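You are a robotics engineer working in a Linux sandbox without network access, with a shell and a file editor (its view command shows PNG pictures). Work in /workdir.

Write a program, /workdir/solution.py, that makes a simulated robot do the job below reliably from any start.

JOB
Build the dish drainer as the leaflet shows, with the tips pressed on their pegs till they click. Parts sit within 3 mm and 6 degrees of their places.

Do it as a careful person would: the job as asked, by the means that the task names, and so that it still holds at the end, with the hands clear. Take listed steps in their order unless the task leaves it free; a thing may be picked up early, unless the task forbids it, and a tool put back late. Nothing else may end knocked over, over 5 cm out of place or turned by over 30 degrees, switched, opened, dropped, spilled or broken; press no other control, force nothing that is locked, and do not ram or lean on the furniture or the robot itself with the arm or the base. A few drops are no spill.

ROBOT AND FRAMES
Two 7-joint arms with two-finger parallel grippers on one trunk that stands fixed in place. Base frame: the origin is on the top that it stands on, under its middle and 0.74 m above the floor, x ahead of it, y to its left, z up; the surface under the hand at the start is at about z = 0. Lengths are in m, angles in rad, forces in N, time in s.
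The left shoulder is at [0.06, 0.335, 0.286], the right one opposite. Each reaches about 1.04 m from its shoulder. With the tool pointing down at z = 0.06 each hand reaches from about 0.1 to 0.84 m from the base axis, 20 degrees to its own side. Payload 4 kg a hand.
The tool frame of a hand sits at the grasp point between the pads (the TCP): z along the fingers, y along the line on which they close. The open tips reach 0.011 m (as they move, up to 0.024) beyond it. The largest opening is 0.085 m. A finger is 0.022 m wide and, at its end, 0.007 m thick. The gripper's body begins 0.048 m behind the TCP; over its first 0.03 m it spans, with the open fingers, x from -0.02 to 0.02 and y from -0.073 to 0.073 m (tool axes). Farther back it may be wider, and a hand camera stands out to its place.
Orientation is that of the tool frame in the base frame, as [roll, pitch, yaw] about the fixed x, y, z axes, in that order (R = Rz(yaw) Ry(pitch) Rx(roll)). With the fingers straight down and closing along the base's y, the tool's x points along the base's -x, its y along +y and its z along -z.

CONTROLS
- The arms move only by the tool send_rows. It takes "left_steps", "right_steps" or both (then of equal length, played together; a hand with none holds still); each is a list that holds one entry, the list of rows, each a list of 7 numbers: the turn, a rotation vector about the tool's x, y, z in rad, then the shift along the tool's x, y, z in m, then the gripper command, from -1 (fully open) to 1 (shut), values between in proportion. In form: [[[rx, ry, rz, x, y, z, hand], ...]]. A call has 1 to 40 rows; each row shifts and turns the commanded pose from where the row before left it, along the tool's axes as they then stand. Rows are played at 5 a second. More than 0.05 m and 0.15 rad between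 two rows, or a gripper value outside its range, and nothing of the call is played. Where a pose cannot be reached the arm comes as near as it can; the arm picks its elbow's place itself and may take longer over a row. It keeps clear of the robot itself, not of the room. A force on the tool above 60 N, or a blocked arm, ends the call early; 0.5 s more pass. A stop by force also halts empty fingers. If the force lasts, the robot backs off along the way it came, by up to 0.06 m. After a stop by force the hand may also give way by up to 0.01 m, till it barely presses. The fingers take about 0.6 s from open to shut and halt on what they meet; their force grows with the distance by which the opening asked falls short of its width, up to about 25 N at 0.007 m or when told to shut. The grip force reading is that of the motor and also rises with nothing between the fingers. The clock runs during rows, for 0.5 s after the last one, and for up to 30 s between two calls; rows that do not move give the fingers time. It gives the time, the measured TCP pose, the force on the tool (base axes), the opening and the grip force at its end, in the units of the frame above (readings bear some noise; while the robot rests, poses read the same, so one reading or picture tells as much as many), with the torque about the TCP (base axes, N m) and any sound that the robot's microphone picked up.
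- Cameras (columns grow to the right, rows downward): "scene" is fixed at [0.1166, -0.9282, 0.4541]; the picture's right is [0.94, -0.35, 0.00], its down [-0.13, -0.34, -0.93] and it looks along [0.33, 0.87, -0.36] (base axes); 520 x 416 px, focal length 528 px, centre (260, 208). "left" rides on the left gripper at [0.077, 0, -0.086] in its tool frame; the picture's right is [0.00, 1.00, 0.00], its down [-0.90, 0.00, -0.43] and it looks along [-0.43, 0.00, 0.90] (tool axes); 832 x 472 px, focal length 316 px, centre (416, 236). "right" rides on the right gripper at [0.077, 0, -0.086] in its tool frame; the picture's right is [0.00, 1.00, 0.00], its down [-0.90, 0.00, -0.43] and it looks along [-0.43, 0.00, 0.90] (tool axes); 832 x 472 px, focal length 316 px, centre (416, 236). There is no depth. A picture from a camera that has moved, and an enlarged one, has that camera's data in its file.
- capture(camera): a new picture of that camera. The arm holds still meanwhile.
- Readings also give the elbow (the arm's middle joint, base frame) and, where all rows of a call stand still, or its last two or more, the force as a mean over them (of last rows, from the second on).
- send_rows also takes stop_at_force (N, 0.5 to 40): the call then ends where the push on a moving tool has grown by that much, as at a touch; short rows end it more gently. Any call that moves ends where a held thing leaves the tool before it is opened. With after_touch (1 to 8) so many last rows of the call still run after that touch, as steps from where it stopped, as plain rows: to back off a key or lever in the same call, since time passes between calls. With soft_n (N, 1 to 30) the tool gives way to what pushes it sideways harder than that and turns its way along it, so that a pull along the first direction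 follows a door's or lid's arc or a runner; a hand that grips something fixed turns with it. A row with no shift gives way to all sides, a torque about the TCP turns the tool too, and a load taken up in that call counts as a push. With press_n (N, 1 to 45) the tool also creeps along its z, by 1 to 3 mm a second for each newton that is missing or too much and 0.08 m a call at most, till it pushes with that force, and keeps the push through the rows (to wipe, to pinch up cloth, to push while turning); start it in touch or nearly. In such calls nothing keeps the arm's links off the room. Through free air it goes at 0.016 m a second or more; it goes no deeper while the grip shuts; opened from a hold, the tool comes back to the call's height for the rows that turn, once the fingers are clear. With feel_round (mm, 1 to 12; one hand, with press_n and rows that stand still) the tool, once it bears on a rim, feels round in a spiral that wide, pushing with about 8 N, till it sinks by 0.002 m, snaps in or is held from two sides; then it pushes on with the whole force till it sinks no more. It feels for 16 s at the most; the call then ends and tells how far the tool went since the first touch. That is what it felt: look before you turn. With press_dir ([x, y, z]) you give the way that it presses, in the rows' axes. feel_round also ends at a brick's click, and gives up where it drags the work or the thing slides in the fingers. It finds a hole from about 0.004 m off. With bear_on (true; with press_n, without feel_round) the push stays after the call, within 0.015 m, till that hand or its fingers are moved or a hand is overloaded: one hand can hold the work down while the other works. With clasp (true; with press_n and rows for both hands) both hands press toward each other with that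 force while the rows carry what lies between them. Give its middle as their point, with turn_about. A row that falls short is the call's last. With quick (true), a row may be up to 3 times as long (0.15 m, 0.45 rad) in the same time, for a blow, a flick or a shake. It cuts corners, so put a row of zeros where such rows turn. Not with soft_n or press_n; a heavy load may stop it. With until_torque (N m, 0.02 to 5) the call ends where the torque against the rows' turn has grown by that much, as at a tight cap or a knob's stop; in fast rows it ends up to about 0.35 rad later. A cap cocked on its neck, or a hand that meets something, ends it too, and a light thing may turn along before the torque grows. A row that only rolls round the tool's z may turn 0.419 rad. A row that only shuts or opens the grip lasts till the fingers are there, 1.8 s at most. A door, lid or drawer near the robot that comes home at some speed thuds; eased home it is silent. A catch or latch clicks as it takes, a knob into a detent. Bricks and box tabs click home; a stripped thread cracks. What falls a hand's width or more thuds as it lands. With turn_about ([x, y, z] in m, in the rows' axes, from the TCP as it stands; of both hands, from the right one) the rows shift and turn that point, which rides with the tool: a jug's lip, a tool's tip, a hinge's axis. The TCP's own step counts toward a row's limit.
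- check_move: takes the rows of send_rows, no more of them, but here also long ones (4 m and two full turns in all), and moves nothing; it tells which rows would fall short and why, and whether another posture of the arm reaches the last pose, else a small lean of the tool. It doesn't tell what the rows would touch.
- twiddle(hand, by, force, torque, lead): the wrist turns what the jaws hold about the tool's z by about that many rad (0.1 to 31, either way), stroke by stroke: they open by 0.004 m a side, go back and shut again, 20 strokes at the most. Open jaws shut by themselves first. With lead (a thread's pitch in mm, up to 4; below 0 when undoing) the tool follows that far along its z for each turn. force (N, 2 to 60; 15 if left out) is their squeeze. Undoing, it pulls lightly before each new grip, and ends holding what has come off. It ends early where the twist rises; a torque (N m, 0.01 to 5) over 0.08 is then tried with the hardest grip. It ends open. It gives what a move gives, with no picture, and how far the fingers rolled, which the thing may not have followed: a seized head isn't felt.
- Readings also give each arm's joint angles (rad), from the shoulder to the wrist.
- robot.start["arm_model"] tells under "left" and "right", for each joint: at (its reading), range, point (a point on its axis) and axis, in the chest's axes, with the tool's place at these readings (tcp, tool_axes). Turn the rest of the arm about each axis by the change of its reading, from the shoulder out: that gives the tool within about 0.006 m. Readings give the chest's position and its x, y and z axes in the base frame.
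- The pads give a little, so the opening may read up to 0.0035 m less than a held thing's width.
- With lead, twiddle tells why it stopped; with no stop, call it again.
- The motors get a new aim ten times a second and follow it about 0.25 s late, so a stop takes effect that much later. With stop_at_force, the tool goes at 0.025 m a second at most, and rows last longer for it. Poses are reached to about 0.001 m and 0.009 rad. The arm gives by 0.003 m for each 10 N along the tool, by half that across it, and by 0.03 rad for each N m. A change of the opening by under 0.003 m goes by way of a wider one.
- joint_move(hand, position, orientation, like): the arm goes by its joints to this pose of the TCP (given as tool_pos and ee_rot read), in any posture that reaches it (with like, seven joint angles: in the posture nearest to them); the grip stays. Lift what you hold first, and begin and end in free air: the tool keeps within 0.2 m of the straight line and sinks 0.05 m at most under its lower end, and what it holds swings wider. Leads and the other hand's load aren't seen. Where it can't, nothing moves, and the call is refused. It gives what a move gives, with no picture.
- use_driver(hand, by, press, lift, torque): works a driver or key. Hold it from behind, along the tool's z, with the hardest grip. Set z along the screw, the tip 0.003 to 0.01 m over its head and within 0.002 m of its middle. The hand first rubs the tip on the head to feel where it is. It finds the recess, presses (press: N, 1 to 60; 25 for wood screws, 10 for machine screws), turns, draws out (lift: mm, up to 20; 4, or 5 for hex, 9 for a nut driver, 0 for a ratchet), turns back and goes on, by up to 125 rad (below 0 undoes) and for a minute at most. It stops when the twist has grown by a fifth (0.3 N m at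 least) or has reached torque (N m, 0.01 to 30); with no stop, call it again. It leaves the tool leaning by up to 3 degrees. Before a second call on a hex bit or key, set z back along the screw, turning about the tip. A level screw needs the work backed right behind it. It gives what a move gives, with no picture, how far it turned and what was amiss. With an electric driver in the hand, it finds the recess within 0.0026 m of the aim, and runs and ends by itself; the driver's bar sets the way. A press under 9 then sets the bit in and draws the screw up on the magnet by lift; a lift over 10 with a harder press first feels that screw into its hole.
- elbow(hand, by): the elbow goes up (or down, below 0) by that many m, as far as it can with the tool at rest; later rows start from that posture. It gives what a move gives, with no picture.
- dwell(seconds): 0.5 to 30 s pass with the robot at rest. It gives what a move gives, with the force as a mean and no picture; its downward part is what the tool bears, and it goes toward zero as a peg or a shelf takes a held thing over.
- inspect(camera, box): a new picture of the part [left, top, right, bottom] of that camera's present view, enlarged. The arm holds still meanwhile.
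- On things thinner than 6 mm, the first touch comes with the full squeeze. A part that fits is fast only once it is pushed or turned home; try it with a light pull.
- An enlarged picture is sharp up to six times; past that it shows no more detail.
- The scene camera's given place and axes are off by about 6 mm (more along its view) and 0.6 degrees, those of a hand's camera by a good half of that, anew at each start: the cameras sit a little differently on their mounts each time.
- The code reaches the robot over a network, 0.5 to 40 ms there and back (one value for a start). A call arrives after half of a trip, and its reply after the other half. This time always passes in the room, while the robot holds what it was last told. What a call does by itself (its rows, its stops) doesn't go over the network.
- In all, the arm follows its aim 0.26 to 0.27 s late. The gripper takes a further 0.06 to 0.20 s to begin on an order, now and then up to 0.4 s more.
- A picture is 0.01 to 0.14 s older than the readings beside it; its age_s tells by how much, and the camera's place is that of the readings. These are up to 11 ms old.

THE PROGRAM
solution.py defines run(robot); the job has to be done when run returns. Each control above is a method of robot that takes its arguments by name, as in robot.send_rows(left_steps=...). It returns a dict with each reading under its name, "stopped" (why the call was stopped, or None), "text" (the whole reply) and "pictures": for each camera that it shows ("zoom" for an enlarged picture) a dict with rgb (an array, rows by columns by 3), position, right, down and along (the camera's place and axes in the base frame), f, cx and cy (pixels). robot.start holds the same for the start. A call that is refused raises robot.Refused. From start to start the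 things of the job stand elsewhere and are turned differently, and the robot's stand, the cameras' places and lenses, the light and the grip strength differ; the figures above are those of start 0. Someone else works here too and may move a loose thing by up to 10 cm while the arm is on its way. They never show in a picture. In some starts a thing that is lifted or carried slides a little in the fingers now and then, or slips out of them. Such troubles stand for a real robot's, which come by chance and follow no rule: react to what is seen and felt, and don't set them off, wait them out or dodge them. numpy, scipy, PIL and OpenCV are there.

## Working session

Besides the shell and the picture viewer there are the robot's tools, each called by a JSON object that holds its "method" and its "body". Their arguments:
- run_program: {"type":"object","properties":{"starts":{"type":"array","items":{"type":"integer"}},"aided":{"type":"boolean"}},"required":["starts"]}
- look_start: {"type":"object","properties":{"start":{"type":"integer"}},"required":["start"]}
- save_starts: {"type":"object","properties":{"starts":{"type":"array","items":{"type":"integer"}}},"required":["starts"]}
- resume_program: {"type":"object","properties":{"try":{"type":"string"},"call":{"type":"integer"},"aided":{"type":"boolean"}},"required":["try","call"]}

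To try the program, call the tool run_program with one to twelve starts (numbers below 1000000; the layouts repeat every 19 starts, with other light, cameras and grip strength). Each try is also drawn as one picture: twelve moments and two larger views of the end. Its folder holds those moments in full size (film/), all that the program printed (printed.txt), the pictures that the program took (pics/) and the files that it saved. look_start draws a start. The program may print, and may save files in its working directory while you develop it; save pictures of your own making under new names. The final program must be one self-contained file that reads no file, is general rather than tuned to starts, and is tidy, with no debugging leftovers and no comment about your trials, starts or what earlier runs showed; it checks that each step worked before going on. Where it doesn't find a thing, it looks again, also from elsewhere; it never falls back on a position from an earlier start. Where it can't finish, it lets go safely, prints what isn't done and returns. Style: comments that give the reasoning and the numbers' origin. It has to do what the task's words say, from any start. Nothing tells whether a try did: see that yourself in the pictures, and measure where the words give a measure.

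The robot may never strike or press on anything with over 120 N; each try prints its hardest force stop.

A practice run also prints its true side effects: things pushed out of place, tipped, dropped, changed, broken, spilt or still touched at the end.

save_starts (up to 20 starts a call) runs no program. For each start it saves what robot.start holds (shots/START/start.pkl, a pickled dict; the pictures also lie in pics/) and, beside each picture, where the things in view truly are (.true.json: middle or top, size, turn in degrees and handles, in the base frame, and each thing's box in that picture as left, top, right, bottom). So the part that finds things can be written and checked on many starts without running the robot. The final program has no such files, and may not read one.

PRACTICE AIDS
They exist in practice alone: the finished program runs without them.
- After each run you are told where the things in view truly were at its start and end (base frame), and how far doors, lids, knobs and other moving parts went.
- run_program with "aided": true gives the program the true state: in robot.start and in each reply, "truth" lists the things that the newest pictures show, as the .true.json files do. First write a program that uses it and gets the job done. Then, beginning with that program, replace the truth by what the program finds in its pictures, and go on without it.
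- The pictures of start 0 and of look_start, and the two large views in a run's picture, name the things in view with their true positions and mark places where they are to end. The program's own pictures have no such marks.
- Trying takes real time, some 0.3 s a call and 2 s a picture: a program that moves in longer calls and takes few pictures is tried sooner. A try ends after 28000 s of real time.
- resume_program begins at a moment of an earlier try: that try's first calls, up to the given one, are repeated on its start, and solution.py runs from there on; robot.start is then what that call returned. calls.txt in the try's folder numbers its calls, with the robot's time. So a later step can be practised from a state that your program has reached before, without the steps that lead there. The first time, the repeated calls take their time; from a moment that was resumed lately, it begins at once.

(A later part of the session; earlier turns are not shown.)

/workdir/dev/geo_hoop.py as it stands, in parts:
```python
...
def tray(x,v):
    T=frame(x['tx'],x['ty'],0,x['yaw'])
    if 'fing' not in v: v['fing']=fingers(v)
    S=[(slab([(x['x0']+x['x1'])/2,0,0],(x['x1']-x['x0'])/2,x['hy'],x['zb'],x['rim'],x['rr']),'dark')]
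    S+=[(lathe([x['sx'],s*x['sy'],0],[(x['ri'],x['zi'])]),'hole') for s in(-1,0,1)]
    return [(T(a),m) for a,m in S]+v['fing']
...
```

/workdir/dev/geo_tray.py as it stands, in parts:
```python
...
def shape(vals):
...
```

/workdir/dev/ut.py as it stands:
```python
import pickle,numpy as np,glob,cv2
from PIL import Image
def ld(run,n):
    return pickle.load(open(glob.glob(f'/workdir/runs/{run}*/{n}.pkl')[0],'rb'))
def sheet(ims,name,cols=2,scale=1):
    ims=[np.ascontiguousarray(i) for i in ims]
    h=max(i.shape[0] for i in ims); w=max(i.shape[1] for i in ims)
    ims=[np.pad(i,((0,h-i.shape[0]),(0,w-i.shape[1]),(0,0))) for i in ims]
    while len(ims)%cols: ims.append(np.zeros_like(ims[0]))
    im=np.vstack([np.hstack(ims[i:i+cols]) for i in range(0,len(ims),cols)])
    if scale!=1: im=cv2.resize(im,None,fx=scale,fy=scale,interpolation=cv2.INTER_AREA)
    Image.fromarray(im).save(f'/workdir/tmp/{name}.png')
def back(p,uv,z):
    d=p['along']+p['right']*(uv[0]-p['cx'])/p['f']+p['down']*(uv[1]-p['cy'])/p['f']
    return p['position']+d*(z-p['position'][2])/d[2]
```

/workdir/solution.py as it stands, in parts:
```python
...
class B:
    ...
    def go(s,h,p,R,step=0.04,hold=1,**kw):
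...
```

View /workdir/tmp/a.png

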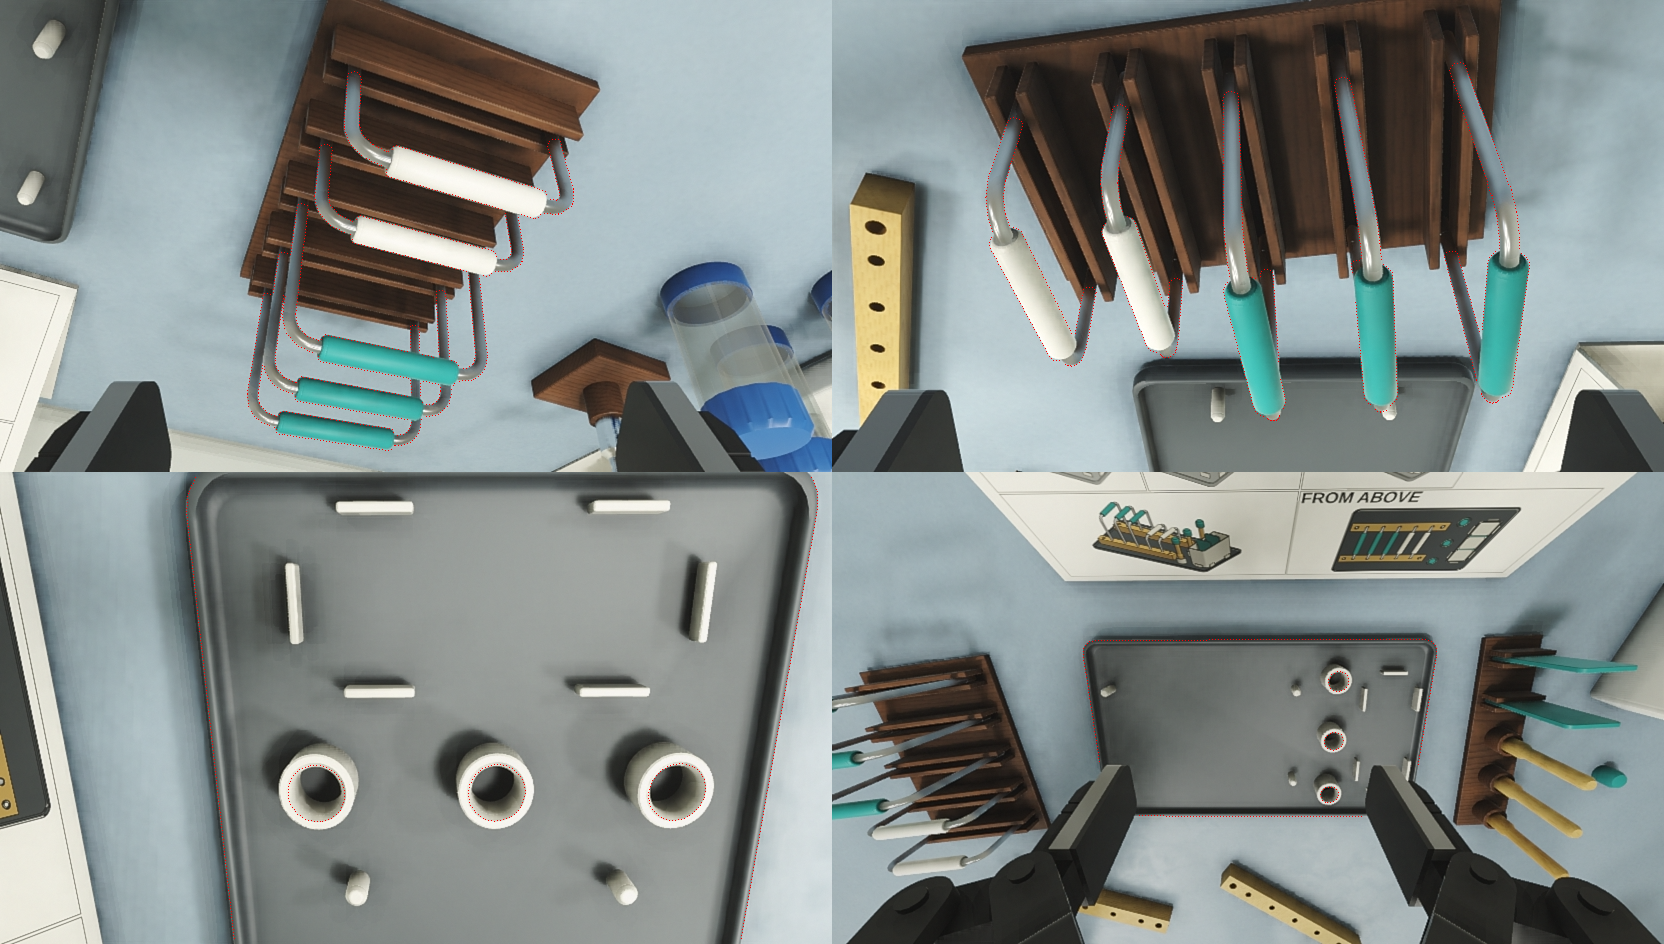

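```bash
mkdir -p /workdir/dev/src; cd /workdir/dev/src; cat > a_shapes.py <<'E'
"""Builds the dish drainer in the order of its leaflet: rails, hoops, pegs, tips, cup, dividers.

Every thing has a model made of convex solids. Its pose is found by laying the model's outline
on the edges in the hand cameras' pictures. The fits leave under 1 mm of play while a camera sits
some millimetres off its stated place, so each camera is first calibrated on the tray. Each part
is then looked at before it is gripped, measured in the fingers just above its seat, lowered with
a force stop, and looked at again once it is let go.
"""
import functools
import itertools

import cv2
import numpy as np
from scipy.ndimage import gaussian_filter1d, maximum_filter
from scipy.spatial import ConvexHull
from scipy.spatial.transform import Rotation

MM = 0.001
DEG = np.pi / 180
UP = np.array([0.0, 0.0, 1.0])


class Trouble(Exception):
    """A step did not work; the text says what was seen or felt."""


# ---------------------------------------------------------------------------------------------
# Poses: 4 x 4 matrices, in metres
# ---------------------------------------------------------------------------------------------

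def shift(x=0.0, y=0.0, z=0.0):
    pose = np.eye(4)
    pose[:3, 3] = x, y, z
    return pose


def turn(x=0.0, y=0.0, z=0.0):
    """The pose that turns by this rotation vector."""
    pose = np.eye(4)
    pose[:3, :3] = Rotation.from_rotvec([x, y, z]).as_matrix()
    return pose


def inverse(pose):
    result = np.eye(4)
    result[:3, :3] = pose[:3, :3].T
    result[:3, 3] = -pose[:3, :3].T @ pose[:3, 3]
    return result


def apply(pose, points):
    return np.asarray(points) @ pose[:3, :3].T + pose[:3, 3]


def step_of(pose):
    """Shift and rotation vector of a pose, as six numbers."""
    return np.r_[pose[:3, 3], Rotation.from_matrix(pose[:3, :3]).as_rotvec()]


def pose_of(step):
    return shift(*step[:3]) @ turn(*step[3:6])


def heading(pose):
    return np.arctan2(pose[1, 0], pose[0, 0])


def lean(pose):
    """Angle between the pose's z and the vertical."""
    return np.arccos(np.clip(pose[2, 2], -1, 1))


def distance(a, b):
    return np.linalg.norm(a[:3, 3] - b[:3, 3])


def wrap(angle):
    return (angle + np.pi) % (2 * np.pi) - np.pi


HAND_DOWN = turn(y=np.pi)


# ---------------------------------------------------------------------------------------------
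# Shapes. All sizes are in mm, measured in enlarged pictures from calibrated hand cameras.
# ---------------------------------------------------------------------------------------------

class Solid:
    """A convex piece of a thing. `look` names its colour; None is for a piece that is only in
    the way. A "hole" is a flat dark spot on a face that looks along the thing's z."""

    def __init__(self, points_mm, look=None):
        self.points = np.asarray(points_mm, float) * MM
        self.look = look
        self.centre = (self.points.min(0) + self.points.max(0)) / 2
        self.radius = np.linalg.norm(self.points - self.centre, axis=1).max()

    @functools.cached_property
    def planes(self):
        return np.unique(ConvexHull(self.points).equations.round(7), axis=0)


def lathe(profile, x=0.0, y=0.0, sides=32):
    """Corners of a round piece; `profile` lists (radius, z)."""
    angles = np.arange(sides) * 2 * np.pi / sides
    return np.array([[x + r * np.cos(a), y + r * np.sin(a), z] for r, z in profile for a in angles])


def block(half_x, half_y, heights, x=0.0, y=0.0, rounding=0.0):
    """Corners of a box whose upright edges may be rounded."""
    rim = []
    for quarter, (sx, sy) in enumerate([(1, 1), (-1, 1), (-1, -1), (1, -1)]):
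        for a in np.linspace(0, np.pi / 2, 5 if rounding else 1) + quarter * np.pi / 2:
            rim.append([x + sx * (half_x - rounding) + rounding * np.cos(a),
                        y + sy * (half_y - rounding) + rounding * np.sin(a)])
    return np.array([[px, py, z] for z in heights for px, py in rim])


def rod(start, end, radius, sides=16):
    """Corners of a cylinder between two points (x, z) of the plane y = 0."""
    (x0, z0), (x1, z1) = start, end
    across = np.array([z0 - z1, 0, x1 - x0]) / np.hypot(x1 - x0, z1 - z0)
    angles = np.arange(sides) * 2 * np.pi / sides
    ring = radius * (np.outer(np.cos(angles), [0, 1, 0]) + np.outer(np.sin(angles), across))
    return np.vstack([ring + [x0, 0, z0], ring + [x1, 0, z1]])


# The tray's x runs from its hoop end to its cup end, as in the leaflet's view from above.
FLOOR = 8.5
RAIL_X, RAIL_Y, PIN_SPAN = -58, 50, 95
HOOP_PITCH = 36
SOCKET_X, SOCKET_Y = 76, 62
CUP_X = 135
SLOT_Y = 21.3


def tray_shape():
    solids = [Solid(block(175, 100, (FLOOR - 0.5, FLOOR), rounding=14)),
              Solid(block(175, 100, (15.3,), rounding=14), "dark")]
    for s, t in itertools.product((-1, 1), repeat=2):
        pin = lathe([(4, FLOOR), (4, 26), (2, 29)], RAIL_X + s * PIN_SPAN, t * RAIL_Y, 20)
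        solids.append(Solid(pin, "white"))
        solids.append(Solid(block(1.45, 11.9, (FLOOR, 20), CUP_X + s * 27.5, t * 40), "white"))
    for s in (-1, 1):
        solids.append(Solid(block(11.9, 1.45, (FLOOR, 20), CUP_X, s * 67.5), "white"))
    for s in (-1, 0, 1):
        solids.append(Solid(lathe([(13.1, FLOOR), (13.1, 29.7)], SOCKET_X, s * SOCKET_Y), "white"))
    return solids


def rail_shape():
    holes = [(3.85, k * HOOP_PITCH) for k in range(-2, 3)] + [(4.65, s * PIN_SPAN) for s in (-1, 1)]
    return ([Solid(block(107, 10.9, (0, 22)), "wood")]
            + [Solid(lathe([(r, 22)], x, sides=24), "hole") for r, x in holes])


def hoop_shape(height, look):
    """6 mm wire with legs 100 mm apart and bends of 14 mm radius, and a sleeve on its top."""
    solids = [Solid(rod((-33, height), (33, height), 6.1, 24), look)]
    for s in (-1, 1):
        bend = [(s * (36 + 14 * np.cos(a)), height - 14 + 14 * np.sin(a))
                for a in np.linspace(0, np.pi / 2, 4)]
        line = [(s * 50, 0)] + bend[:-1] + [(s * 32, height)]
        solids += [Solid(rod(a, b, 3), "steel") for a, b in zip(line, line[1:])]
    return solids


def leaflet_shape():
    """The card leans back along x; its prop behind it makes a wedge."""
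    card = [[x, y, z] for x, z in ((0, 2), (185, 265), (188, 263), (3, 0)) for y in (-210, 210)]
    return [Solid(card, "cup"), Solid(card + [[193, -210, 0], [193, 210, 0]])]


SHAPES = {
    "tray": tray_shape(),
    "rail": rail_shape(),
    "low hoop": hoop_shape(70, "white"),
    "tall hoop": hoop_shape(105, "teal"),
    "peg": [Solid(lathe([(8, 0), (8, 36), (6, 40)]), "wood"),
            Solid(lathe([(6, 30), (6, 97), (4.2, 100)]), "wood")],
    "tip": [Solid(lathe([(10.45, 0), (10.45, 15.3), (8, 20)], sides=40), "teal")],
    "cup": [Solid(block(65, 25, (0, 79.5), rounding=6), "cup"),
            Solid(block(62, 22, (79.5,), rounding=4), "hole")],
    "divider": [Solid(block(21, 46, (-1.8, 1.8), y=46, rounding=4)[:, [0, 2, 1]], "teal")],
    "hoop holder": [Solid(block(68, 105, (0, 8)), "brown"), Solid(block(60, 92, (8, 30)))],
    "peg holder": [Solid(block(28, 110, (0, 8)), "brown"), Solid(block(14, 102, (8, 30)))],
    "leaflet": leaflet_shape(),
}
HOLDER_FLOOR = 8


def finger_reach(opening):
    """How far the fingertips stand out past the TCP: they swing on links of 57 mm."""
    return (np.sqrt(57 ** 2 - (opening / MM / 2 - 5) ** 2) - 35.3) * MM


@functools.lru_cache(maxsize=None)
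def finger_shape(opening_mm):
    """The two fingers with their links, and the palm, in the tool frame."""
    inner, end = opening_mm / 2, finger_reach(opening_mm * MM) / MM
    elbow = -66 - 0.28 * opening_mm
    outlines = [(11, [(inner, end), (inner + 7, end), (inner + 13, end - 7),
                      (inner + 13, end - 38), (inner, end - 38)]),
                (19.5, [(inner, end - 40), (inner + 13, end - 38), (20, -82), (6, -82)]),
                (14, [(inner + 10, end - 40), (inner + 30, end - 44), (68, elbow + 4),
                      (60, elbow - 6), (inner + 10, end - 54)])]
    solids = [Solid([[x, s * y, z] for x in (-half, half) for y, z in outline])
              for half, outline in outlines for s in (-1, 1)]
    palm = [[x, s * y, z] for s in (-1, 1) for w, y, z in ((16, 22, -50), (20, 42, -85))
            for x in (-w, w)]
    return solids + [Solid(palm)]


# The rest of the hand: its body, the camera, the box opposite, the wrist's housing and the wrist.
HAND_SHAPE = [Solid(lathe([(40, -85), (40, -150)], sides=12)),
              Solid(block(22, 17, (-84, -118), x=78)),
              Solid(block(13, 17, (-82, -120), x=-43)),
              Solid(block(25, 46, (-142, -167), x=56)),
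              Solid(lathe([(42, -150), (48, -340)], sides=12))]


class Thing:
    """Something on the table, with its pose as last seen."""

    def __init__(self, kind, pose, shape=None):
        self.kind = kind
        self.pose = pose
        self.shape = shape or SHAPES[kind]

    def corners(self):
        return apply(self.pose, np.vstack([solid.points for solid in self.shape]))

    def middle(self):
        corners = self.corners()
        return (corners.min(0) + corners.max(0)) / 2


E
cat > b_vision.py <<'E'
# ---------------------------------------------------------------------------------------------
# Seeing
# ---------------------------------------------------------------------------------------------

# For each look, the mix of red, green and blue that drops where one leaves such a thing. A drop
# in such a mix keeps its place under any colour cast. Steel mirrors all; any change counts there.
EDGE_MIX = {"white": (0.5, 0.4, 0.1), "wood": (0.8, 0.2, -1.0), "teal": (-1.0, 0.7, 0.3),
            "hole": (-0.5, -0.5, 0.0), "dark": (-0.3, -0.3, -0.4), "cup": (1.0, 0.2, -0.8),
            "brown": (0.3, -0.4, -0.6), "steel": None}
WEAK_EDGE = 3.0  # grey levels a pixel; the cameras' grain stays below this after smoothing


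class Lens:
    """How a hand camera differs from its stated place and focal length."""

    def __init__(self):
        self.offset = np.eye(4)
        self.scale = 1.0


class View:
    """A picture from a hand camera, with the pose that the hand had."""

    def __init__(self, picture, lens, tool, opening):
        self.rgb = picture["rgb"].astype(np.float32)
        self.size = np.array(self.rgb.shape[1::-1])
        self.stated = stated_camera(picture)
        self.stated_focal = picture["f"]
        self.centre = np.array([picture["cx"], picture["cy"]]) - 0.5
        self.lens = lens
        self.tool = tool
        self.fingers = Thing("fingers", tool, finger_shape(round(opening / MM)))
        self.slopes = {}

    @property
    def camera(self):
        return self.stated @ self.lens.offset

    @property
    def focal(self):
        return self.stated_focal * self.lens.scale

    def project(self, points):
        """Pixels of points in the base frame. What is behind the camera lands far outside."""
        local = apply(inverse(self.camera), points)
        return local[..., :2] / np.maximum(local[..., 2:], 5 * MM) * self.focal + self.centre

    def shows(self, pixels, border=3):
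        return ((pixels >= border) & (pixels <= self.size - 1 - border)).all(-1)

    def pixel_size(self, point):
        """The width in m that one pixel covers at this point."""
        return max(apply(inverse(self.camera), point)[2], 0.03) / self.focal

    def colours(self, pixels):
        pixels = pixels.astype(np.float32)
        return cv2.remap(self.rgb, pixels[..., 0], pixels[..., 1], cv2.INTER_LINEAR,
                         borderMode=cv2.BORDER_REPLICATE)


def stated_camera(picture):
    left, _, right = np.linalg.svd(np.array([picture[k] for k in ("right", "down", "along")]).T)
    pose = shift(*picture["position"])
    pose[:3, :3] = left @ right
    return pose


class Shadow:
    """The convex patch that one solid covers in a view."""

    def __init__(self, view, solid, pose):
        self.solid, self.pose = solid, pose
        points = apply(pose, solid.points)
        pixels = view.project(points)
        order = cv2.convexHull(pixels.astype(np.float32), returnPoints=False).ravel()
        self.points, self.pixels = points[order], pixels[order]
        sides = np.roll(self.pixels, -1, 0) - self.pixels
        self.lengths = np.maximum(np.hypot(*sides.T), 1e-6)
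        self.normals = np.c_[sides[:, 1], -sides[:, 0]] / self.lengths[:, None]
        self.low, self.high = self.pixels.min(0), self.pixels.max(0)

    def rim(self, spacing):
        """Points round the patch's rim, `spacing` pixels apart, and their outward normals."""
        ends = np.r_[0, np.cumsum(self.lengths)]
        along = np.arange(spacing / 2, ends[-1], spacing)
        side = np.searchsorted(ends, along, "right") - 1
        part = ((along - ends[side]) / self.lengths[side])[:, None]
        points = self.points[side] * (1 - part) + np.roll(self.points, -1, 0)[side] * part
        return points, self.normals[side]

    def covers(self, pixels, margin):
        offsets = (self.pixels * self.normals).sum(1)
        return (pixels @ self.normals.T - offsets).max(1) < margin

    def in_front_of(self, eye, points):
        """Whether the rays from the eye enter this solid before they reach their points."""
        to_solid = inverse(self.pose)
        eye, points = apply(to_solid, eye), apply(to_solid, points)
        planes = self.solid.planes
        height = planes[:, :3] @ eye + planes[:, 3]
        facing = height > 0
        closing = np.maximum((eye - points) @ planes[facing, :3].T, 1e-9)
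        share = height[facing] / closing
        entry = np.where(share < 2, share, 0).max(1, initial=0)
        return (1 - entry) * np.linalg.norm(points - eye, axis=1) > 0.7 * MM


def shadows(view, things):
    return [Shadow(view, solid, thing.pose) for thing in things for solid in thing.shape]


def outline(view, thing, cover, spacing):
    """The edges of a thing that should show in a view, by look: {look: (points, normals)}.
    `cover` holds the shadows of what else is there."""
    eye = view.camera[:3, 3]
    own = shadows(view, [thing])
    blockers = [s for s in own + cover if s.solid.look not in ("hole", "dark")]
    found = {}
    for shadow in own:
        look = shadow.solid.look
        if look is None or (shadow.high < 0).any() or (shadow.low > view.size).any():
            continue
        if look == "hole" and (eye - shadow.points[0]) @ thing.pose[:3, 2] < 0.02:
            continue
        points, normals = shadow.rim(spacing)
        pixels = view.project(points)
        seen = view.shows(pixels)
        for other in blockers:
            if other is shadow or (other.low > shadow.high + 3).any() \
                    or (other.high < shadow.low - 3).any():
                continue
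            if other.solid.look == look:  # no edge shows between two pieces of one colour
                seen &= ~other.covers(pixels + 1.5 * normals, 0.5)
            elif not (look == "hole" and other in own):
                near = seen & other.covers(pixels, 2.5)
                if near.any():
                    seen[near] = ~other.in_front_of(eye, points[near])
        if seen.any():
            found.setdefault(look, []).append((points[seen], normals[seen]))
    return {look: tuple(np.vstack(part) for part in zip(*pieces)) for look, pieces in found.items()}


def find_edges(view, look, pixels, normals, reach):
    """Offset along each normal of the best edge within `reach` pixels, and its strength."""
    steps = np.arange(-reach - 2, reach + 2.01, 0.5)
    lines = pixels[:, None] + normals[:, None] * steps[:, None]
    sideways = normals[:, None, ::-1] * [-1, 1]
    profile = sum(view.colours(lines + k * sideways) for k in (-1, 0, 1)) / 3
    slope = 2 * gaussian_filter1d(profile, 1.4, axis=1, order=1)
    mix = EDGE_MIX[look]
    slope = np.linalg.norm(slope, axis=2) * 0.6 if mix is None else -slope @ np.array(mix)
    peaks = np.zeros_like(slope)
    inner = slope[:, 1:-1]
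    peaks[:, 1:-1] = np.where((inner >= slope[:, :-2]) & (inner > slope[:, 2:]), inner, 0)
    # The root keeps a strong edge further off from outvoting a fair one close by.
    best = (np.sqrt(np.maximum(peaks, 0)) * np.exp(-0.5 * (steps / reach) ** 2)).argmax(1)
    best, rows = best.clip(1, len(steps) - 2), np.arange(len(pixels))
    before, at, after = slope[rows, best - 1], slope[rows, best], slope[rows, best + 1]
    between = ((before - after) / np.minimum(before - 2 * at + after, -1e-6)).clip(-1, 1)
    return steps[best] + 0.25 * between, peaks[rows, best]


def measure(view, thing, cover, reach):
    """Compares a thing's outline with the picture. Gives the outline's points; for each, how far
    (m, across the view) it should move, and along which direction in space; and whether an edge
    was found there at all."""
    size = view.pixel_size(thing.middle())
    camera = view.camera
    parts = [(np.zeros((0, 3)), np.zeros(0), np.zeros((0, 3)), np.zeros(0, bool))]
    spacing = np.clip(1.2 * MM / size, 2, 6)
    for look, (points, normals) in outline(view, thing, cover, spacing).items():
        pixels = view.project(points)
        offset, strength = find_edges(view, look, pixels, normals, max(2.0, reach / size))
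        depth = apply(inverse(camera), points)[:, 2]
        slant = ((pixels - view.centre) * normals).sum(1) / view.focal
        parts.append((points, offset * depth / view.focal,
                      np.c_[normals, -slant] @ camera[:3, :3].T, strength > WEAK_EDGE))
    return [np.concatenate(column) for column in zip(*parts)]


def robust_step(slopes, wanted, noise, drift, spread):
    """Least squares in which stray edges count little. `drift` is how far the unknowns are from
    what was believed before, `spread` how far they can be expected to be."""
    step = np.zeros(len(spread))
    for _ in range(8):
        misfit = wanted - slopes @ step
        scale = np.maximum(noise, 1.5 * np.median(np.abs(misfit)))
        # Neighbouring edge points share their errors; some eight of them count as one.
        weight = 1 / (1 + (misfit / scale) ** 2) ** 2 / scale ** 2 / 8
        normal = slopes.T @ (slopes * weight[:, None]) + np.diag(spread ** -2.0)
        step = np.linalg.solve(normal, slopes.T @ (weight * wanted) - drift / spread ** 2)
    return step


def motion_slopes(frame, points, directions):
    """How a small shift and turn in `frame` moves the points along their directions."""
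    local, along = apply(inverse(frame), points), directions @ frame[:3, :3]
    return np.c_[along, np.cross(local, along)]


def spread_of(x=0.0, y=0.0, z=0.0, roll=0.0, pitch=0.0, yaw=0.0):
    """Expected doubt about a pose, given in mm and degrees; what is left out is taken as known."""
    return np.maximum(np.r_[np.array([x, y, z]) * MM, np.array([roll, pitch, yaw]) * DEG], 1e-7)


def fit(thing, views, others, spread, reach=4 * MM, frame=None):
    """Moves a copy of the thing till its outline lies on the edges in the views. `spread` is in
    the axes of `frame` (the thing's own if left out). Gives the pose, the share of the outline
    that has an edge on it, and the outline's visible length in m."""
    frame = thing.pose if frame is None else frame
    in_frame = inverse(frame) @ thing.pose
    trial = Thing(thing.kind, thing.pose, thing.shape)
    others = [other for other in others if other is not thing]
    covers = [shadows(view, others + [view.fingers]) for view in views]
    sizes = [view.pixel_size(thing.middle()) for view in views]
    moved = np.eye(4)
    for share in (1, 1, 0.6, 0.35, 0.2, 0.1, 0.1):
        results = [measure(view, trial, cover, reach * share) for view, cover in zip(views, covers)]
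        pixel = np.concatenate([np.full(len(r[0]), size) for r, size in zip(results, sizes)])
        points, wanted, directions, found = [np.concatenate(c) for c in zip(*results)]
        if found.sum() < 8:
            return thing.pose, 0.0, 0.0
        slopes = motion_slopes(frame @ moved, points, directions)
        noise = np.maximum(0.6 * pixel[found], 0.12 * MM)
        step = robust_step(slopes[found], wanted[found], noise, step_of(moved), spread)
        moved = moved @ pose_of(step)
        trial.pose = frame @ moved @ in_frame
    on_edge = found & (np.abs(wanted - slopes @ step) < np.maximum(pixel, 0.4 * MM))
    length = np.clip(1.2 * MM, 2 * pixel, 6 * pixel)
    return trial.pose, (on_edge @ length) / length.sum(), length.sum()


def calibrate(lens, tray, views, others):
    """Finds the camera's true mount and focal length, and the tray's pose, as those with which
    the tray fits all views at once. Gives the share of the outline that then lies on edges."""
    # The mount is off by about 4 mm (more along the view) and 0.4 degrees, the lens by 0.5 %.
    spread = np.r_[spread_of(20, 20, 0.5, yaw=5), spread_of(5, 5, 8, 0.6, 0.6, 0.6), 0.008]
    first = tray.pose
    for reach in np.array([8, 8, 5, 3, 2, 1, 0.7, 0.7]) * MM:
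        rows = []
        for view in views:
            cover = shadows(view, others + [view.fingers])
            points, wanted, directions, found = measure(view, tray, cover, reach)
            camera = view.camera
            across = (apply(inverse(camera), points) * (directions @ camera[:3, :3]))[:, :2].sum(1)
            slopes = np.c_[motion_slopes(tray.pose, points, directions),
                           -motion_slopes(camera, points, directions), across]
            rows.append((slopes, wanted, found, np.full(len(found), view.pixel_size(tray.middle()))))
        slopes, wanted, found, pixel = [np.concatenate(column) for column in zip(*rows)]
        if found.sum() < 100:
            return 0.0
        drift = np.r_[step_of(inverse(first) @ tray.pose), step_of(lens.offset), lens.scale - 1]
        step = robust_step(slopes[found], wanted[found], 0.5 * pixel[found], drift, spread)
        tray.pose = tray.pose @ pose_of(step[:6])
        lens.offset = lens.offset @ pose_of(step[6:12])
        lens.scale *= 1 + step[12]
    return np.mean(found & (np.abs(wanted - slopes @ step) < np.maximum(pixel, 0.4 * MM)))


E
cat > d_motion.py <<'E'
# ---------------------------------------------------------------------------------------------
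# Moving
# ---------------------------------------------------------------------------------------------

UPPER_ARM, FOREARM, WRIST_TO_TCP = 0.421, 0.314, 0.310  # from the robot's arm model
FULL_OPENING = 0.085
ROWS_A_CALL = 40
STILL = [0.0] * 6


def tool_pose(position, yaw, tilt=(0.0, 0.0)):
    """The tool pointing down, turned by `yaw`, then tilted by a level rotation vector."""
    return shift(*position) @ turn(*tilt) @ turn(z=yaw) @ HAND_DOWN


def yaw_and_tilt(pose):
    axis = np.cross(-UP, pose[:3, 2])
    sine = np.linalg.norm(axis)
    tilt = axis[:2] * np.arctan2(sine, -pose[2, 2]) / max(sine, 1e-9)
    return heading(turn(*-tilt) @ pose @ HAND_DOWN), tilt


def raised(pose, by):
    return shift(z=by) @ pose


def straight(start, goal, stride, angle_stride=0.1):
    """Poses along the straight way from start to goal, without the start."""
    step = step_of(inverse(start) @ goal)
    count = int(np.ceil(max(np.linalg.norm(step[:3]) / stride,
                            np.linalg.norm(step[3:]) / angle_stride, 1e-6)))
    return [start @ pose_of(step * (k + 1) / count) for k in range(count)]


class Arm:
    """One arm with its gripper and camera. `state` is shared and holds the newest readings."""

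    def __init__(self, robot, state, side):
        self.robot, self.state, self.side = robot, state, side
        self.sign = 1 if side == "left" else -1
        chest = np.array(robot.start["chest position"])
        self.shoulder = chest + robot.start["arm_model"][side]["point"][1]
        self.grip_order = -1.0
        self.lens = Lens()
        self.mount = None
        self.full_view = robot.start["pictures"][side]

    # Readings

    def read(self, name):
        return np.array(self.state[f"{self.side}_{name}"])

    @property
    def pose(self):
        pose = shift(*self.read("tool_pos"))
        pose[:3, :3] = Rotation.from_euler("xyz", self.read("ee_rot")).as_matrix()
        return pose

    @property
    def opening(self):
        return float(self.read("opening"))

    # Posture. With the elbow up the wrist lies in the upright plane through the shoulder, and the
    # last joint reads pi - winding: how far the hand is turned from facing its own shoulder.

    def polar(self, pose):
        """Distance and bearing of the wrist from the shoulder's axis, and the winding."""
        wrist = apply(pose, [0, 0, -WRIST_TO_TCP]) - self.shoulder
        bearing = np.arctan2(wrist[1], wrist[0])
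        winding = self.sign * (yaw_and_tilt(pose)[0] - bearing) % (2 * np.pi)
        return np.hypot(*wrist[:2]), bearing, winding

    def posture(self, pose):
        """Joint angles of the elbow-up posture for a pose, or None if it is out of reach."""
        radius, bearing, winding = self.polar(pose)
        height = apply(pose, [0, 0, -WRIST_TO_TCP])[2] - self.shoulder[2]
        span = np.hypot(radius, height)
        # The elbow's end stop leaves 0.243 m between shoulder and wrist; straight, it is 0.735 m.
        if not 0.255 < span < 0.72 or radius < 0.15:
            return None
        elbow = np.arccos((span ** 2 - UPPER_ARM ** 2 - FOREARM ** 2) / (2 * UPPER_ARM * FOREARM))
        shoulder = (np.pi / 2 - np.arctan2(height, radius)
                    - np.arctan2(FOREARM * np.sin(elbow), UPPER_ARM + FOREARM * np.cos(elbow)))
        forearm = np.r_[np.sin(shoulder + elbow) * np.array([np.cos(bearing), np.sin(bearing)]),
                        np.cos(shoulder + elbow)]
        wrist = np.arccos(np.clip(forearm @ pose[:3, 2], -1, 1))
        return [-self.sign * bearing, shoulder, 0.0, elbow, 0.0, wrist, np.pi - winding]

    def can_take(self, pose):
        """Whether the pose leaves the wrist's joints (ends at 2.04 and 3.05 rad) some room."""
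        joints = self.posture(pose)
        return joints is not None and joints[5] < 1.9 and abs(joints[6]) < 2.6

    def swing(self, start, goal):
        """Poses from start to goal that go round the shoulder and keep off the wrist's stop."""
        ends = [np.r_[self.polar(pose), pose[2, 3], yaw_and_tilt(pose)[1]] for pose in (start, goal)]
        if distance(start, self.pose) < 0.3:  # near its stop only the joint tells the winding
            wound = np.pi - self.read("joint angles")[6]
            if abs(wrap(ends[0][2])) < 0.7:
                ends[0][2] = wound + wrap(ends[0][2] - wound)

        def between(share):
            radius, bearing, winding, height, *tilt = ends[0] + (ends[1] - ends[0]) * share
            pose = tool_pose([0, 0, height], bearing + self.sign * winding, tilt)
            wrist = self.shoulder[:2] + radius * np.array([np.cos(bearing), np.sin(bearing)])
            pose[:2, 3] = wrist + WRIST_TO_TCP * pose[:2, 2]
            return pose

        coarse = [between(share) for share in np.linspace(0, 1, 9)]
        steps = np.array([step_of(inverse(a) @ b) for a, b in zip(coarse, coarse[1:])])
        rows = 8 * max(np.linalg.norm(steps[:, :3], axis=1).max() / 0.045,
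                       np.linalg.norm(steps[:, 3:], axis=1).max() / 0.135)
        # Easing in and out spares the grip; the middle rows are then 1.25 times the mean.
        shares = np.linspace(0, 1, int(rows * 1.25) + 2)[1:]
        return [between(0.5 * s + 0.5 * s * s * (3 - 2 * s)) for s in shares]

    # Rows

    def rows(self, poses):
        rows, last = [], self.pose
        for pose in poses:
            step = step_of(inverse(last) @ pose)
            rows.append([float(v) for v in (*step[3:], *step[:3], self.grip_order)])
            last = pose
        return rows

    def send(self, rows, **options):
        """Plays rows; gives why they were stopped, or None."""
        for first in range(0, len(rows), ROWS_A_CALL):
            steps = {f"{self.side}_steps": [rows[first:first + ROWS_A_CALL]]}
            reply = self.robot.send_rows(**steps, **options)
            self.state.update(reply)
            if reply["stopped"]:
                return reply["stopped"]
        return None

    def follow(self, poses, **options):
        return self.send(self.rows(poses) + [STILL + [self.grip_order]], **options)

    def set_opening(self, width):
        self.grip_order = float(np.clip(1 - 2 * width / FULL_OPENING, -1, 1))
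        self.send([STILL + [self.grip_order]] * 2)

    def unfold(self, goal):
        """Goes by the joints to the elbow-up posture of a pose, from whatever posture."""
        angles = Rotation.from_matrix(goal[:3, :3]).as_euler("xyz")
        self.state.update(self.robot.joint_move(
            hand=self.side, position=goal[:3, 3].tolist(), orientation=angles.tolist(),
            like=[float(angle) for angle in self.posture(goal)]))

    # Pictures

    def look(self, points=None):
        """A new view; with points (base frame), enlarged to show just these."""
        picture = None
        if points is not None:
            local = apply(inverse(self.pose @ self.mount @ self.lens.offset), points)
            pixels = (local[:, :2] / np.maximum(local[:, 2:], 0.02) * self.full_view["f"]
                      + [self.full_view["cx"], self.full_view["cy"]])
            size = np.array(self.full_view["rgb"].shape[1::-1])
            low, high = pixels.min(0).clip(0, size), pixels.max(0).clip(0, size)
            half = np.maximum((high - low) / 2 + 8, size / 10)  # five times at the most
            if (half < 0.42 * size).all():
                middle = np.clip((low + high) / 2, half, size - half)
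                box = [int(v) for v in (*(middle - half), *(middle + half))]
                picture = self.robot.inspect(camera=self.side, box=box)["pictures"]["zoom"]
        if picture is None:
            picture = self.robot.capture(camera=self.side)["pictures"][self.side]
        if self.mount is None:
            self.mount = inverse(self.pose) @ stated_camera(picture)
        return View(picture, self.lens, stated_camera(picture) @ inverse(self.mount), self.opening)


E
cd ..; cat > hooks.py <<'E'


# ---- practice only ----
import pickle, time
_look = Arm.look
_count = [0]
_tag = ['']
def _saving_look(self, points=None):
    v = _look(self, points)
    _count[0] += 1
    v.number = _count[0]
    pickle.dump(dict(side=self.side, jpg=cv2.imencode('.png', v.rgb.astype(np.uint8))[1], stated=v.stated, f=v.stated_focal, centre=v.centre, tool=v.tool, opening=self.opening, offset=self.lens.offset, scale=self.lens.scale, tag=_tag[0]), open(f'v{_count[0]:03d}.pkl', 'wb'))
    return v
Arm.look = _saving_look
np.set_printoptions(suppress=True, precision=4, linewidth=200)
E
cat src/a_shapes.py src/b_vision.py src/d_motion.py hooks.py - > ../solution.py <<'E'
def run(robot):
    state=dict(robot.start)
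    pickle.dump(robot.start.get('truth'),open('truth.pkl','wb'))
    arms=[Arm(robot,state,s) for s in('left','right')]
    def camera_down(pos,yaw,tilt=0):
        p=tool_pose([0,0,0],yaw)@turn(y=0.444-tilt)
        return shift(*(np.array(pos)-apply(p,[0.077,0,-0.086])))@p
    for a in arms:
        a.follow(straight(a.pose,raised(a.pose,0.40-a.pose[2,3]),0.04))
    for a in sorted(arms,key=lambda a:-abs(a.pose[1,3])):
        g=camera_down([0.38,0.27 if a.sign>0 else -0.38,0.47],a.sign*np.pi/2)
        try: a.unfold(g)
        except robot.Refused as e: print('refused',e)
        print(a.side,state['stopped'],a.read('joint angles'),np.round(a.posture(g),2),(a.pose-g)[:3,3])
    for a in arms:
        for y,yaw in ([(0.2,1),(0.27,3)] if a.sign>0 else [(-0.33,-1),(-0.40,-3)]):
            g=camera_down([0.38,y,0.47],yaw*np.pi/2)
            s=a.follow(a.swing(a.pose,g)); print(a.side,s,a.read('joint angles'),np.round(a.posture(g),2),(a.pose-g)[:3,3])
            a.look()
E
```

```text
(no output)
```

{"method": "run_program", "body": {"starts": [13,4], "aided": true}}

```text
start 13: the program ran to its end; ended at 37 s after 12 calls; force stops 0; side effects: none; picture: runs/008_start13/film.png
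truly, at the start (base frame, m): drainer rail middle [0.264, -0.072, 0.011], turned 93.0 degrees; drainer rail middle [0.185, -0.234, 0.011], turned -87.0 degrees; tall plate hoop middle [0.427, 0.129, 0.064], turned -98.0 degrees; tall plate hoop middle [0.386, 0.135, 0.064], turned -98.0 degrees; tall plate hoop middle [0.469, 0.123, 0.064], turned -98.0 degrees; low plate hoop middle [0.343, 0.141, 0.046], turned -98.0 degrees; low plate hoop middle [0.301, 0.147, 0.046], turned -98.0 degrees; glass peg middle [0.356, -0.428, 0.058], turned 94.0 degrees; glass peg middle [0.401, -0.425, 0.058], turned 94.0 degrees; glass peg middle [0.445, -0.422, 0.058], turned 94.0 degrees; cutlery cup middle [0.434, -0.559, 0.04], turned -134.0 degrees; cup divider middle [0.491, -0.418, 0.054], turned -86.0 degrees; cup divider middle [0.535, -0.415, 0.054], turned -86.0 degrees; peg tip middle [0.246, -0.595, 0.01], turned 73.0 degrees; peg tip middle [0.212, -0.487, 0.01], turned 2.0 degrees; peg tip middle [0.253, -0.206, 0.01], turned 88.0 degrees
truly, at the end (base frame, m): drainer rail middle [0.264, -0.072, 0.011], turned 93.0 degrees; drainer rail middle [0.185, -0.234, 0.011], turned -87.0 degrees; tall plate hoop middle [0.427, 0.129, 0.064], turned -98.0 degrees; tall plate hoop middle [0.386, 0.135, 0.064], turned -98.0 degrees; tall plate hoop middle [0.469, 0.123, 0.064], turned -98.0 degrees; low plate hoop middle [0.343, 0.141, 0.046], turned -98.0 degrees; low plate hoop middle [0.301, 0.147, 0.046], turned -98.0 degrees; glass peg middle [0.356, -0.428, 0.058], turned 94.0 degrees; glass peg middle [0.401, -0.425, 0.058], turned 94.0 degrees; glass peg middle [0.445, -0.422, 0.058], turned 94.0 degrees; cutlery cup middle [0.434, -0.559, 0.04], turned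 -134.0 degrees; cup divider middle [0.491, -0.418, 0.054], turned -86.0 degrees; cup divider middle [0.535, -0.415, 0.054], turned -86.0 degrees; peg tip middle [0.246, -0.595, 0.01], turned 73.0 degrees; peg tip middle [0.212, -0.487, 0.01], turned 2.0 degrees; peg tip middle [0.253, -0.206, 0.01], turned 88.0 degrees
right None [-0.817  0.199 -0.276  1.573 -0.323  1.614  2.136] [-0.58  0.18  0.    1.59  0.    1.63  2.15] [-0.0003  0.0002 -0.0001]
left None [-0.609  0.082 -0.312  1.705 -0.4    1.499  1.925] [-0.31  0.06  0.    1.73  0.    1.51  1.88] [0.0004 0.0003 0.0002]
left None [-0.49   0.045 -0.396  1.744 -0.429  1.415  1.747] [-0.1   0.03  0.    1.76  0.    1.42  1.67] [-0.0011 -0.0008  0.0009]
left None [ 0.323  0.225 -0.363  1.55   0.417  1.674 -2.279] [ 0.63  0.2   0.    1.57  0.    1.65 -2.2 ] [ 0.0008 -0.0001 -0.0011]
right None [-0.749  0.14  -0.316  1.642 -0.356  1.564  2.042] [-0.47  0.12  0.    1.66  0.    1.57  2.04] [0.0001 0.001  0.0006]
right None [-0.021  0.073 -0.325  1.712  0.442  1.504 -1.943] [ 0.31  0.07  0.    1.72  0.    1.51 -1.88] [ 0.0003 -0.0009  0.0001]

start 4: the program ran to its end; ended at 31 s after 12 calls; force stops 0; side effects: none; picture: runs/008_start4/film.png
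truly, at the start (base frame, m): drainer rail middle [0.195, 0.141, 0.011], turned 31.0 degrees; drainer rail middle [0.194, -0.133, 0.011], turned -49.0 degrees; tall plate hoop middle [0.493, 0.273, 0.064], turned -81.0 degrees; tall plate hoop middle [0.452, 0.266, 0.064], turned -81.0 degrees; tall plate hoop middle [0.535, 0.279, 0.064], turned -81.0 degrees; low plate hoop middle [0.409, 0.26, 0.046], turned -81.0 degrees; low plate hoop middle [0.367, 0.253, 0.046], turned -81.0 degrees; glass peg middle [0.316, -0.343, 0.058], turned 104.0 degrees; glass peg middle [0.36, -0.332, 0.058], turned 104.0 degrees; glass peg middle [0.404, -0.321, 0.058], turned 104.0 degrees; cutlery cup middle [0.404, -0.463, 0.04], turned 163.0 degrees; cup divider middle [0.447, -0.31, 0.054], turned -76.0 degrees; cup divider middle [0.49, -0.3, 0.054], turned -76.0 degrees; peg tip middle [0.574, -0.409, 0.01], turned 73.0 degrees; peg tip middle [0.638, -0.377, 0.01], turned 13.0 degrees; peg tip middle [0.301, -0.569, 0.01], turned 62.0 degrees
truly, at the end (base frame, m): drainer rail middle [0.195, 0.141, 0.011], turned 31.0 degrees; drainer rail middle [0.194, -0.133, 0.011], turned -49.0 degrees; tall plate hoop middle [0.493, 0.273, 0.064], turned -81.0 degrees; tall plate hoop middle [0.452, 0.266, 0.064], turned -81.0 degrees; tall plate hoop middle [0.535, 0.279, 0.064], turned -81.0 degrees; low plate hoop middle [0.409, 0.26, 0.046], turned -81.0 degrees; low plate hoop middle [0.367, 0.253, 0.046], turned -81.0 degrees; glass peg middle [0.316, -0.343, 0.058], turned 104.0 degrees; glass peg middle [0.36, -0.332, 0.058], turned 104.0 degrees; glass peg middle [0.404, -0.321, 0.058], turned 104.0 degrees; cutlery cup middle [0.404, -0.463, 0.04], turned 163.0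 degrees; cup divider middle [0.447, -0.31, 0.054], turned -76.0 degrees; cup divider middle [0.49, -0.3, 0.054], turned -76.0 degrees; peg tip middle [0.574, -0.409, 0.01], turned 73.0 degrees; peg tip middle [0.638, -0.377, 0.01], turned 13.0 degrees; peg tip middle [0.301, -0.569, 0.01], turned 62.0 degrees
right None [-0.796  0.197 -0.25   1.573 -0.326  1.616  2.14 ] [-0.61  0.18  0.    1.58  0.    1.64  2.18] [ 0.0002 -0.0001  0.    ]
left None [-0.668  0.084 -0.375  1.707 -0.394  1.494  1.92 ] [-0.31  0.07  0.    1.72  0.    1.51  1.88] [ 0.0001  0.0003 -0.0002]
left None [-0.546  0.054 -0.457  1.737 -0.421  1.417  1.735] [-0.1   0.03  0.    1.75  0.    1.42  1.67] [-0.0009 -0.0002  0.0001]
left None [ 0.337  0.216 -0.346  1.552  0.417  1.665 -2.272] [ 0.63  0.2   0.    1.55  0.    1.65 -2.2 ] [ 0.0017 -0.0008  0.0007]
right None [-0.73   0.136 -0.288  1.648 -0.358  1.562  2.051] [-0.49  0.12  0.    1.66  0.    1.58  2.06] [-0.0011 -0.0002 -0.0001]
right None [ 0.003  0.077 -0.304  1.71   0.443  1.508 -1.943] [ 0.29  0.05  0.    1.73  0.    1.5  -1.86] [0.0008 0.0003 0.0001]
```

```bash
cd /workdir/dev; cat >> ut.py <<'E'
def lib(*parts):
    ns={}
    exec(''.join(open(f).read() for f in sorted(glob.glob('/workdir/dev/src/*.py')) if not parts or f.split('/')[-1][0] in parts),ns)
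    return ns
def loadview(ns,path,cal=True):
    d=pickle.load(open(path,'rb')); v=ns['View'].__new__(ns['View'])
    v.rgb=cv2.imdecode(d['jpg'],1).astype(np.float32); v.size=np.array(v.rgb.shape[1::-1]); v.stated=d['stated']; v.stated_focal=d['f']; v.centre=d['centre']
    v.lens=ns['Lens']()
    if cal: v.lens.offset=d['offset']; v.lens.scale=d['scale']
    v.tool=d['tool']; v.fingers=ns['Thing']('fingers',v.tool,ns['finger_shape'](round(d['opening']*1000))); v.slopes={}; v.side=d['side']; v.tag=d['tag']; v.opening=d['opening']
    return v
def overlay(ns,v,things,others=(),fingers=False):
    im=v.rgb.astype(np.uint8).copy()
    for t in things:
        cover=ns['shadows'](v,[o for o in list(things)+list(others) if o is not t]+[v.fingers])
        for look,(P,n) in ns['outline'](v,t,cover,3).items():
            for q in v.project(P): im[int(round(q[1])),int(round(q[0]))]=(255,0,0)
    if fingers:
        for s in ns['shadows'](v,[v.fingers]): cv2.polylines(im,[s.pixels.clip(-5000,5000).astype(np.int32)],True,(0,255,0))
    return im
E
python3 -c "
from ut import *
ns=lib('a','b')
sheet([overlay(ns,loadview(ns,f'../runs/008_start4/v00{i}.pkl'),[],fingers=True) for i in (1,2,3,4)],'a')
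"
```

```text
(no output)
```

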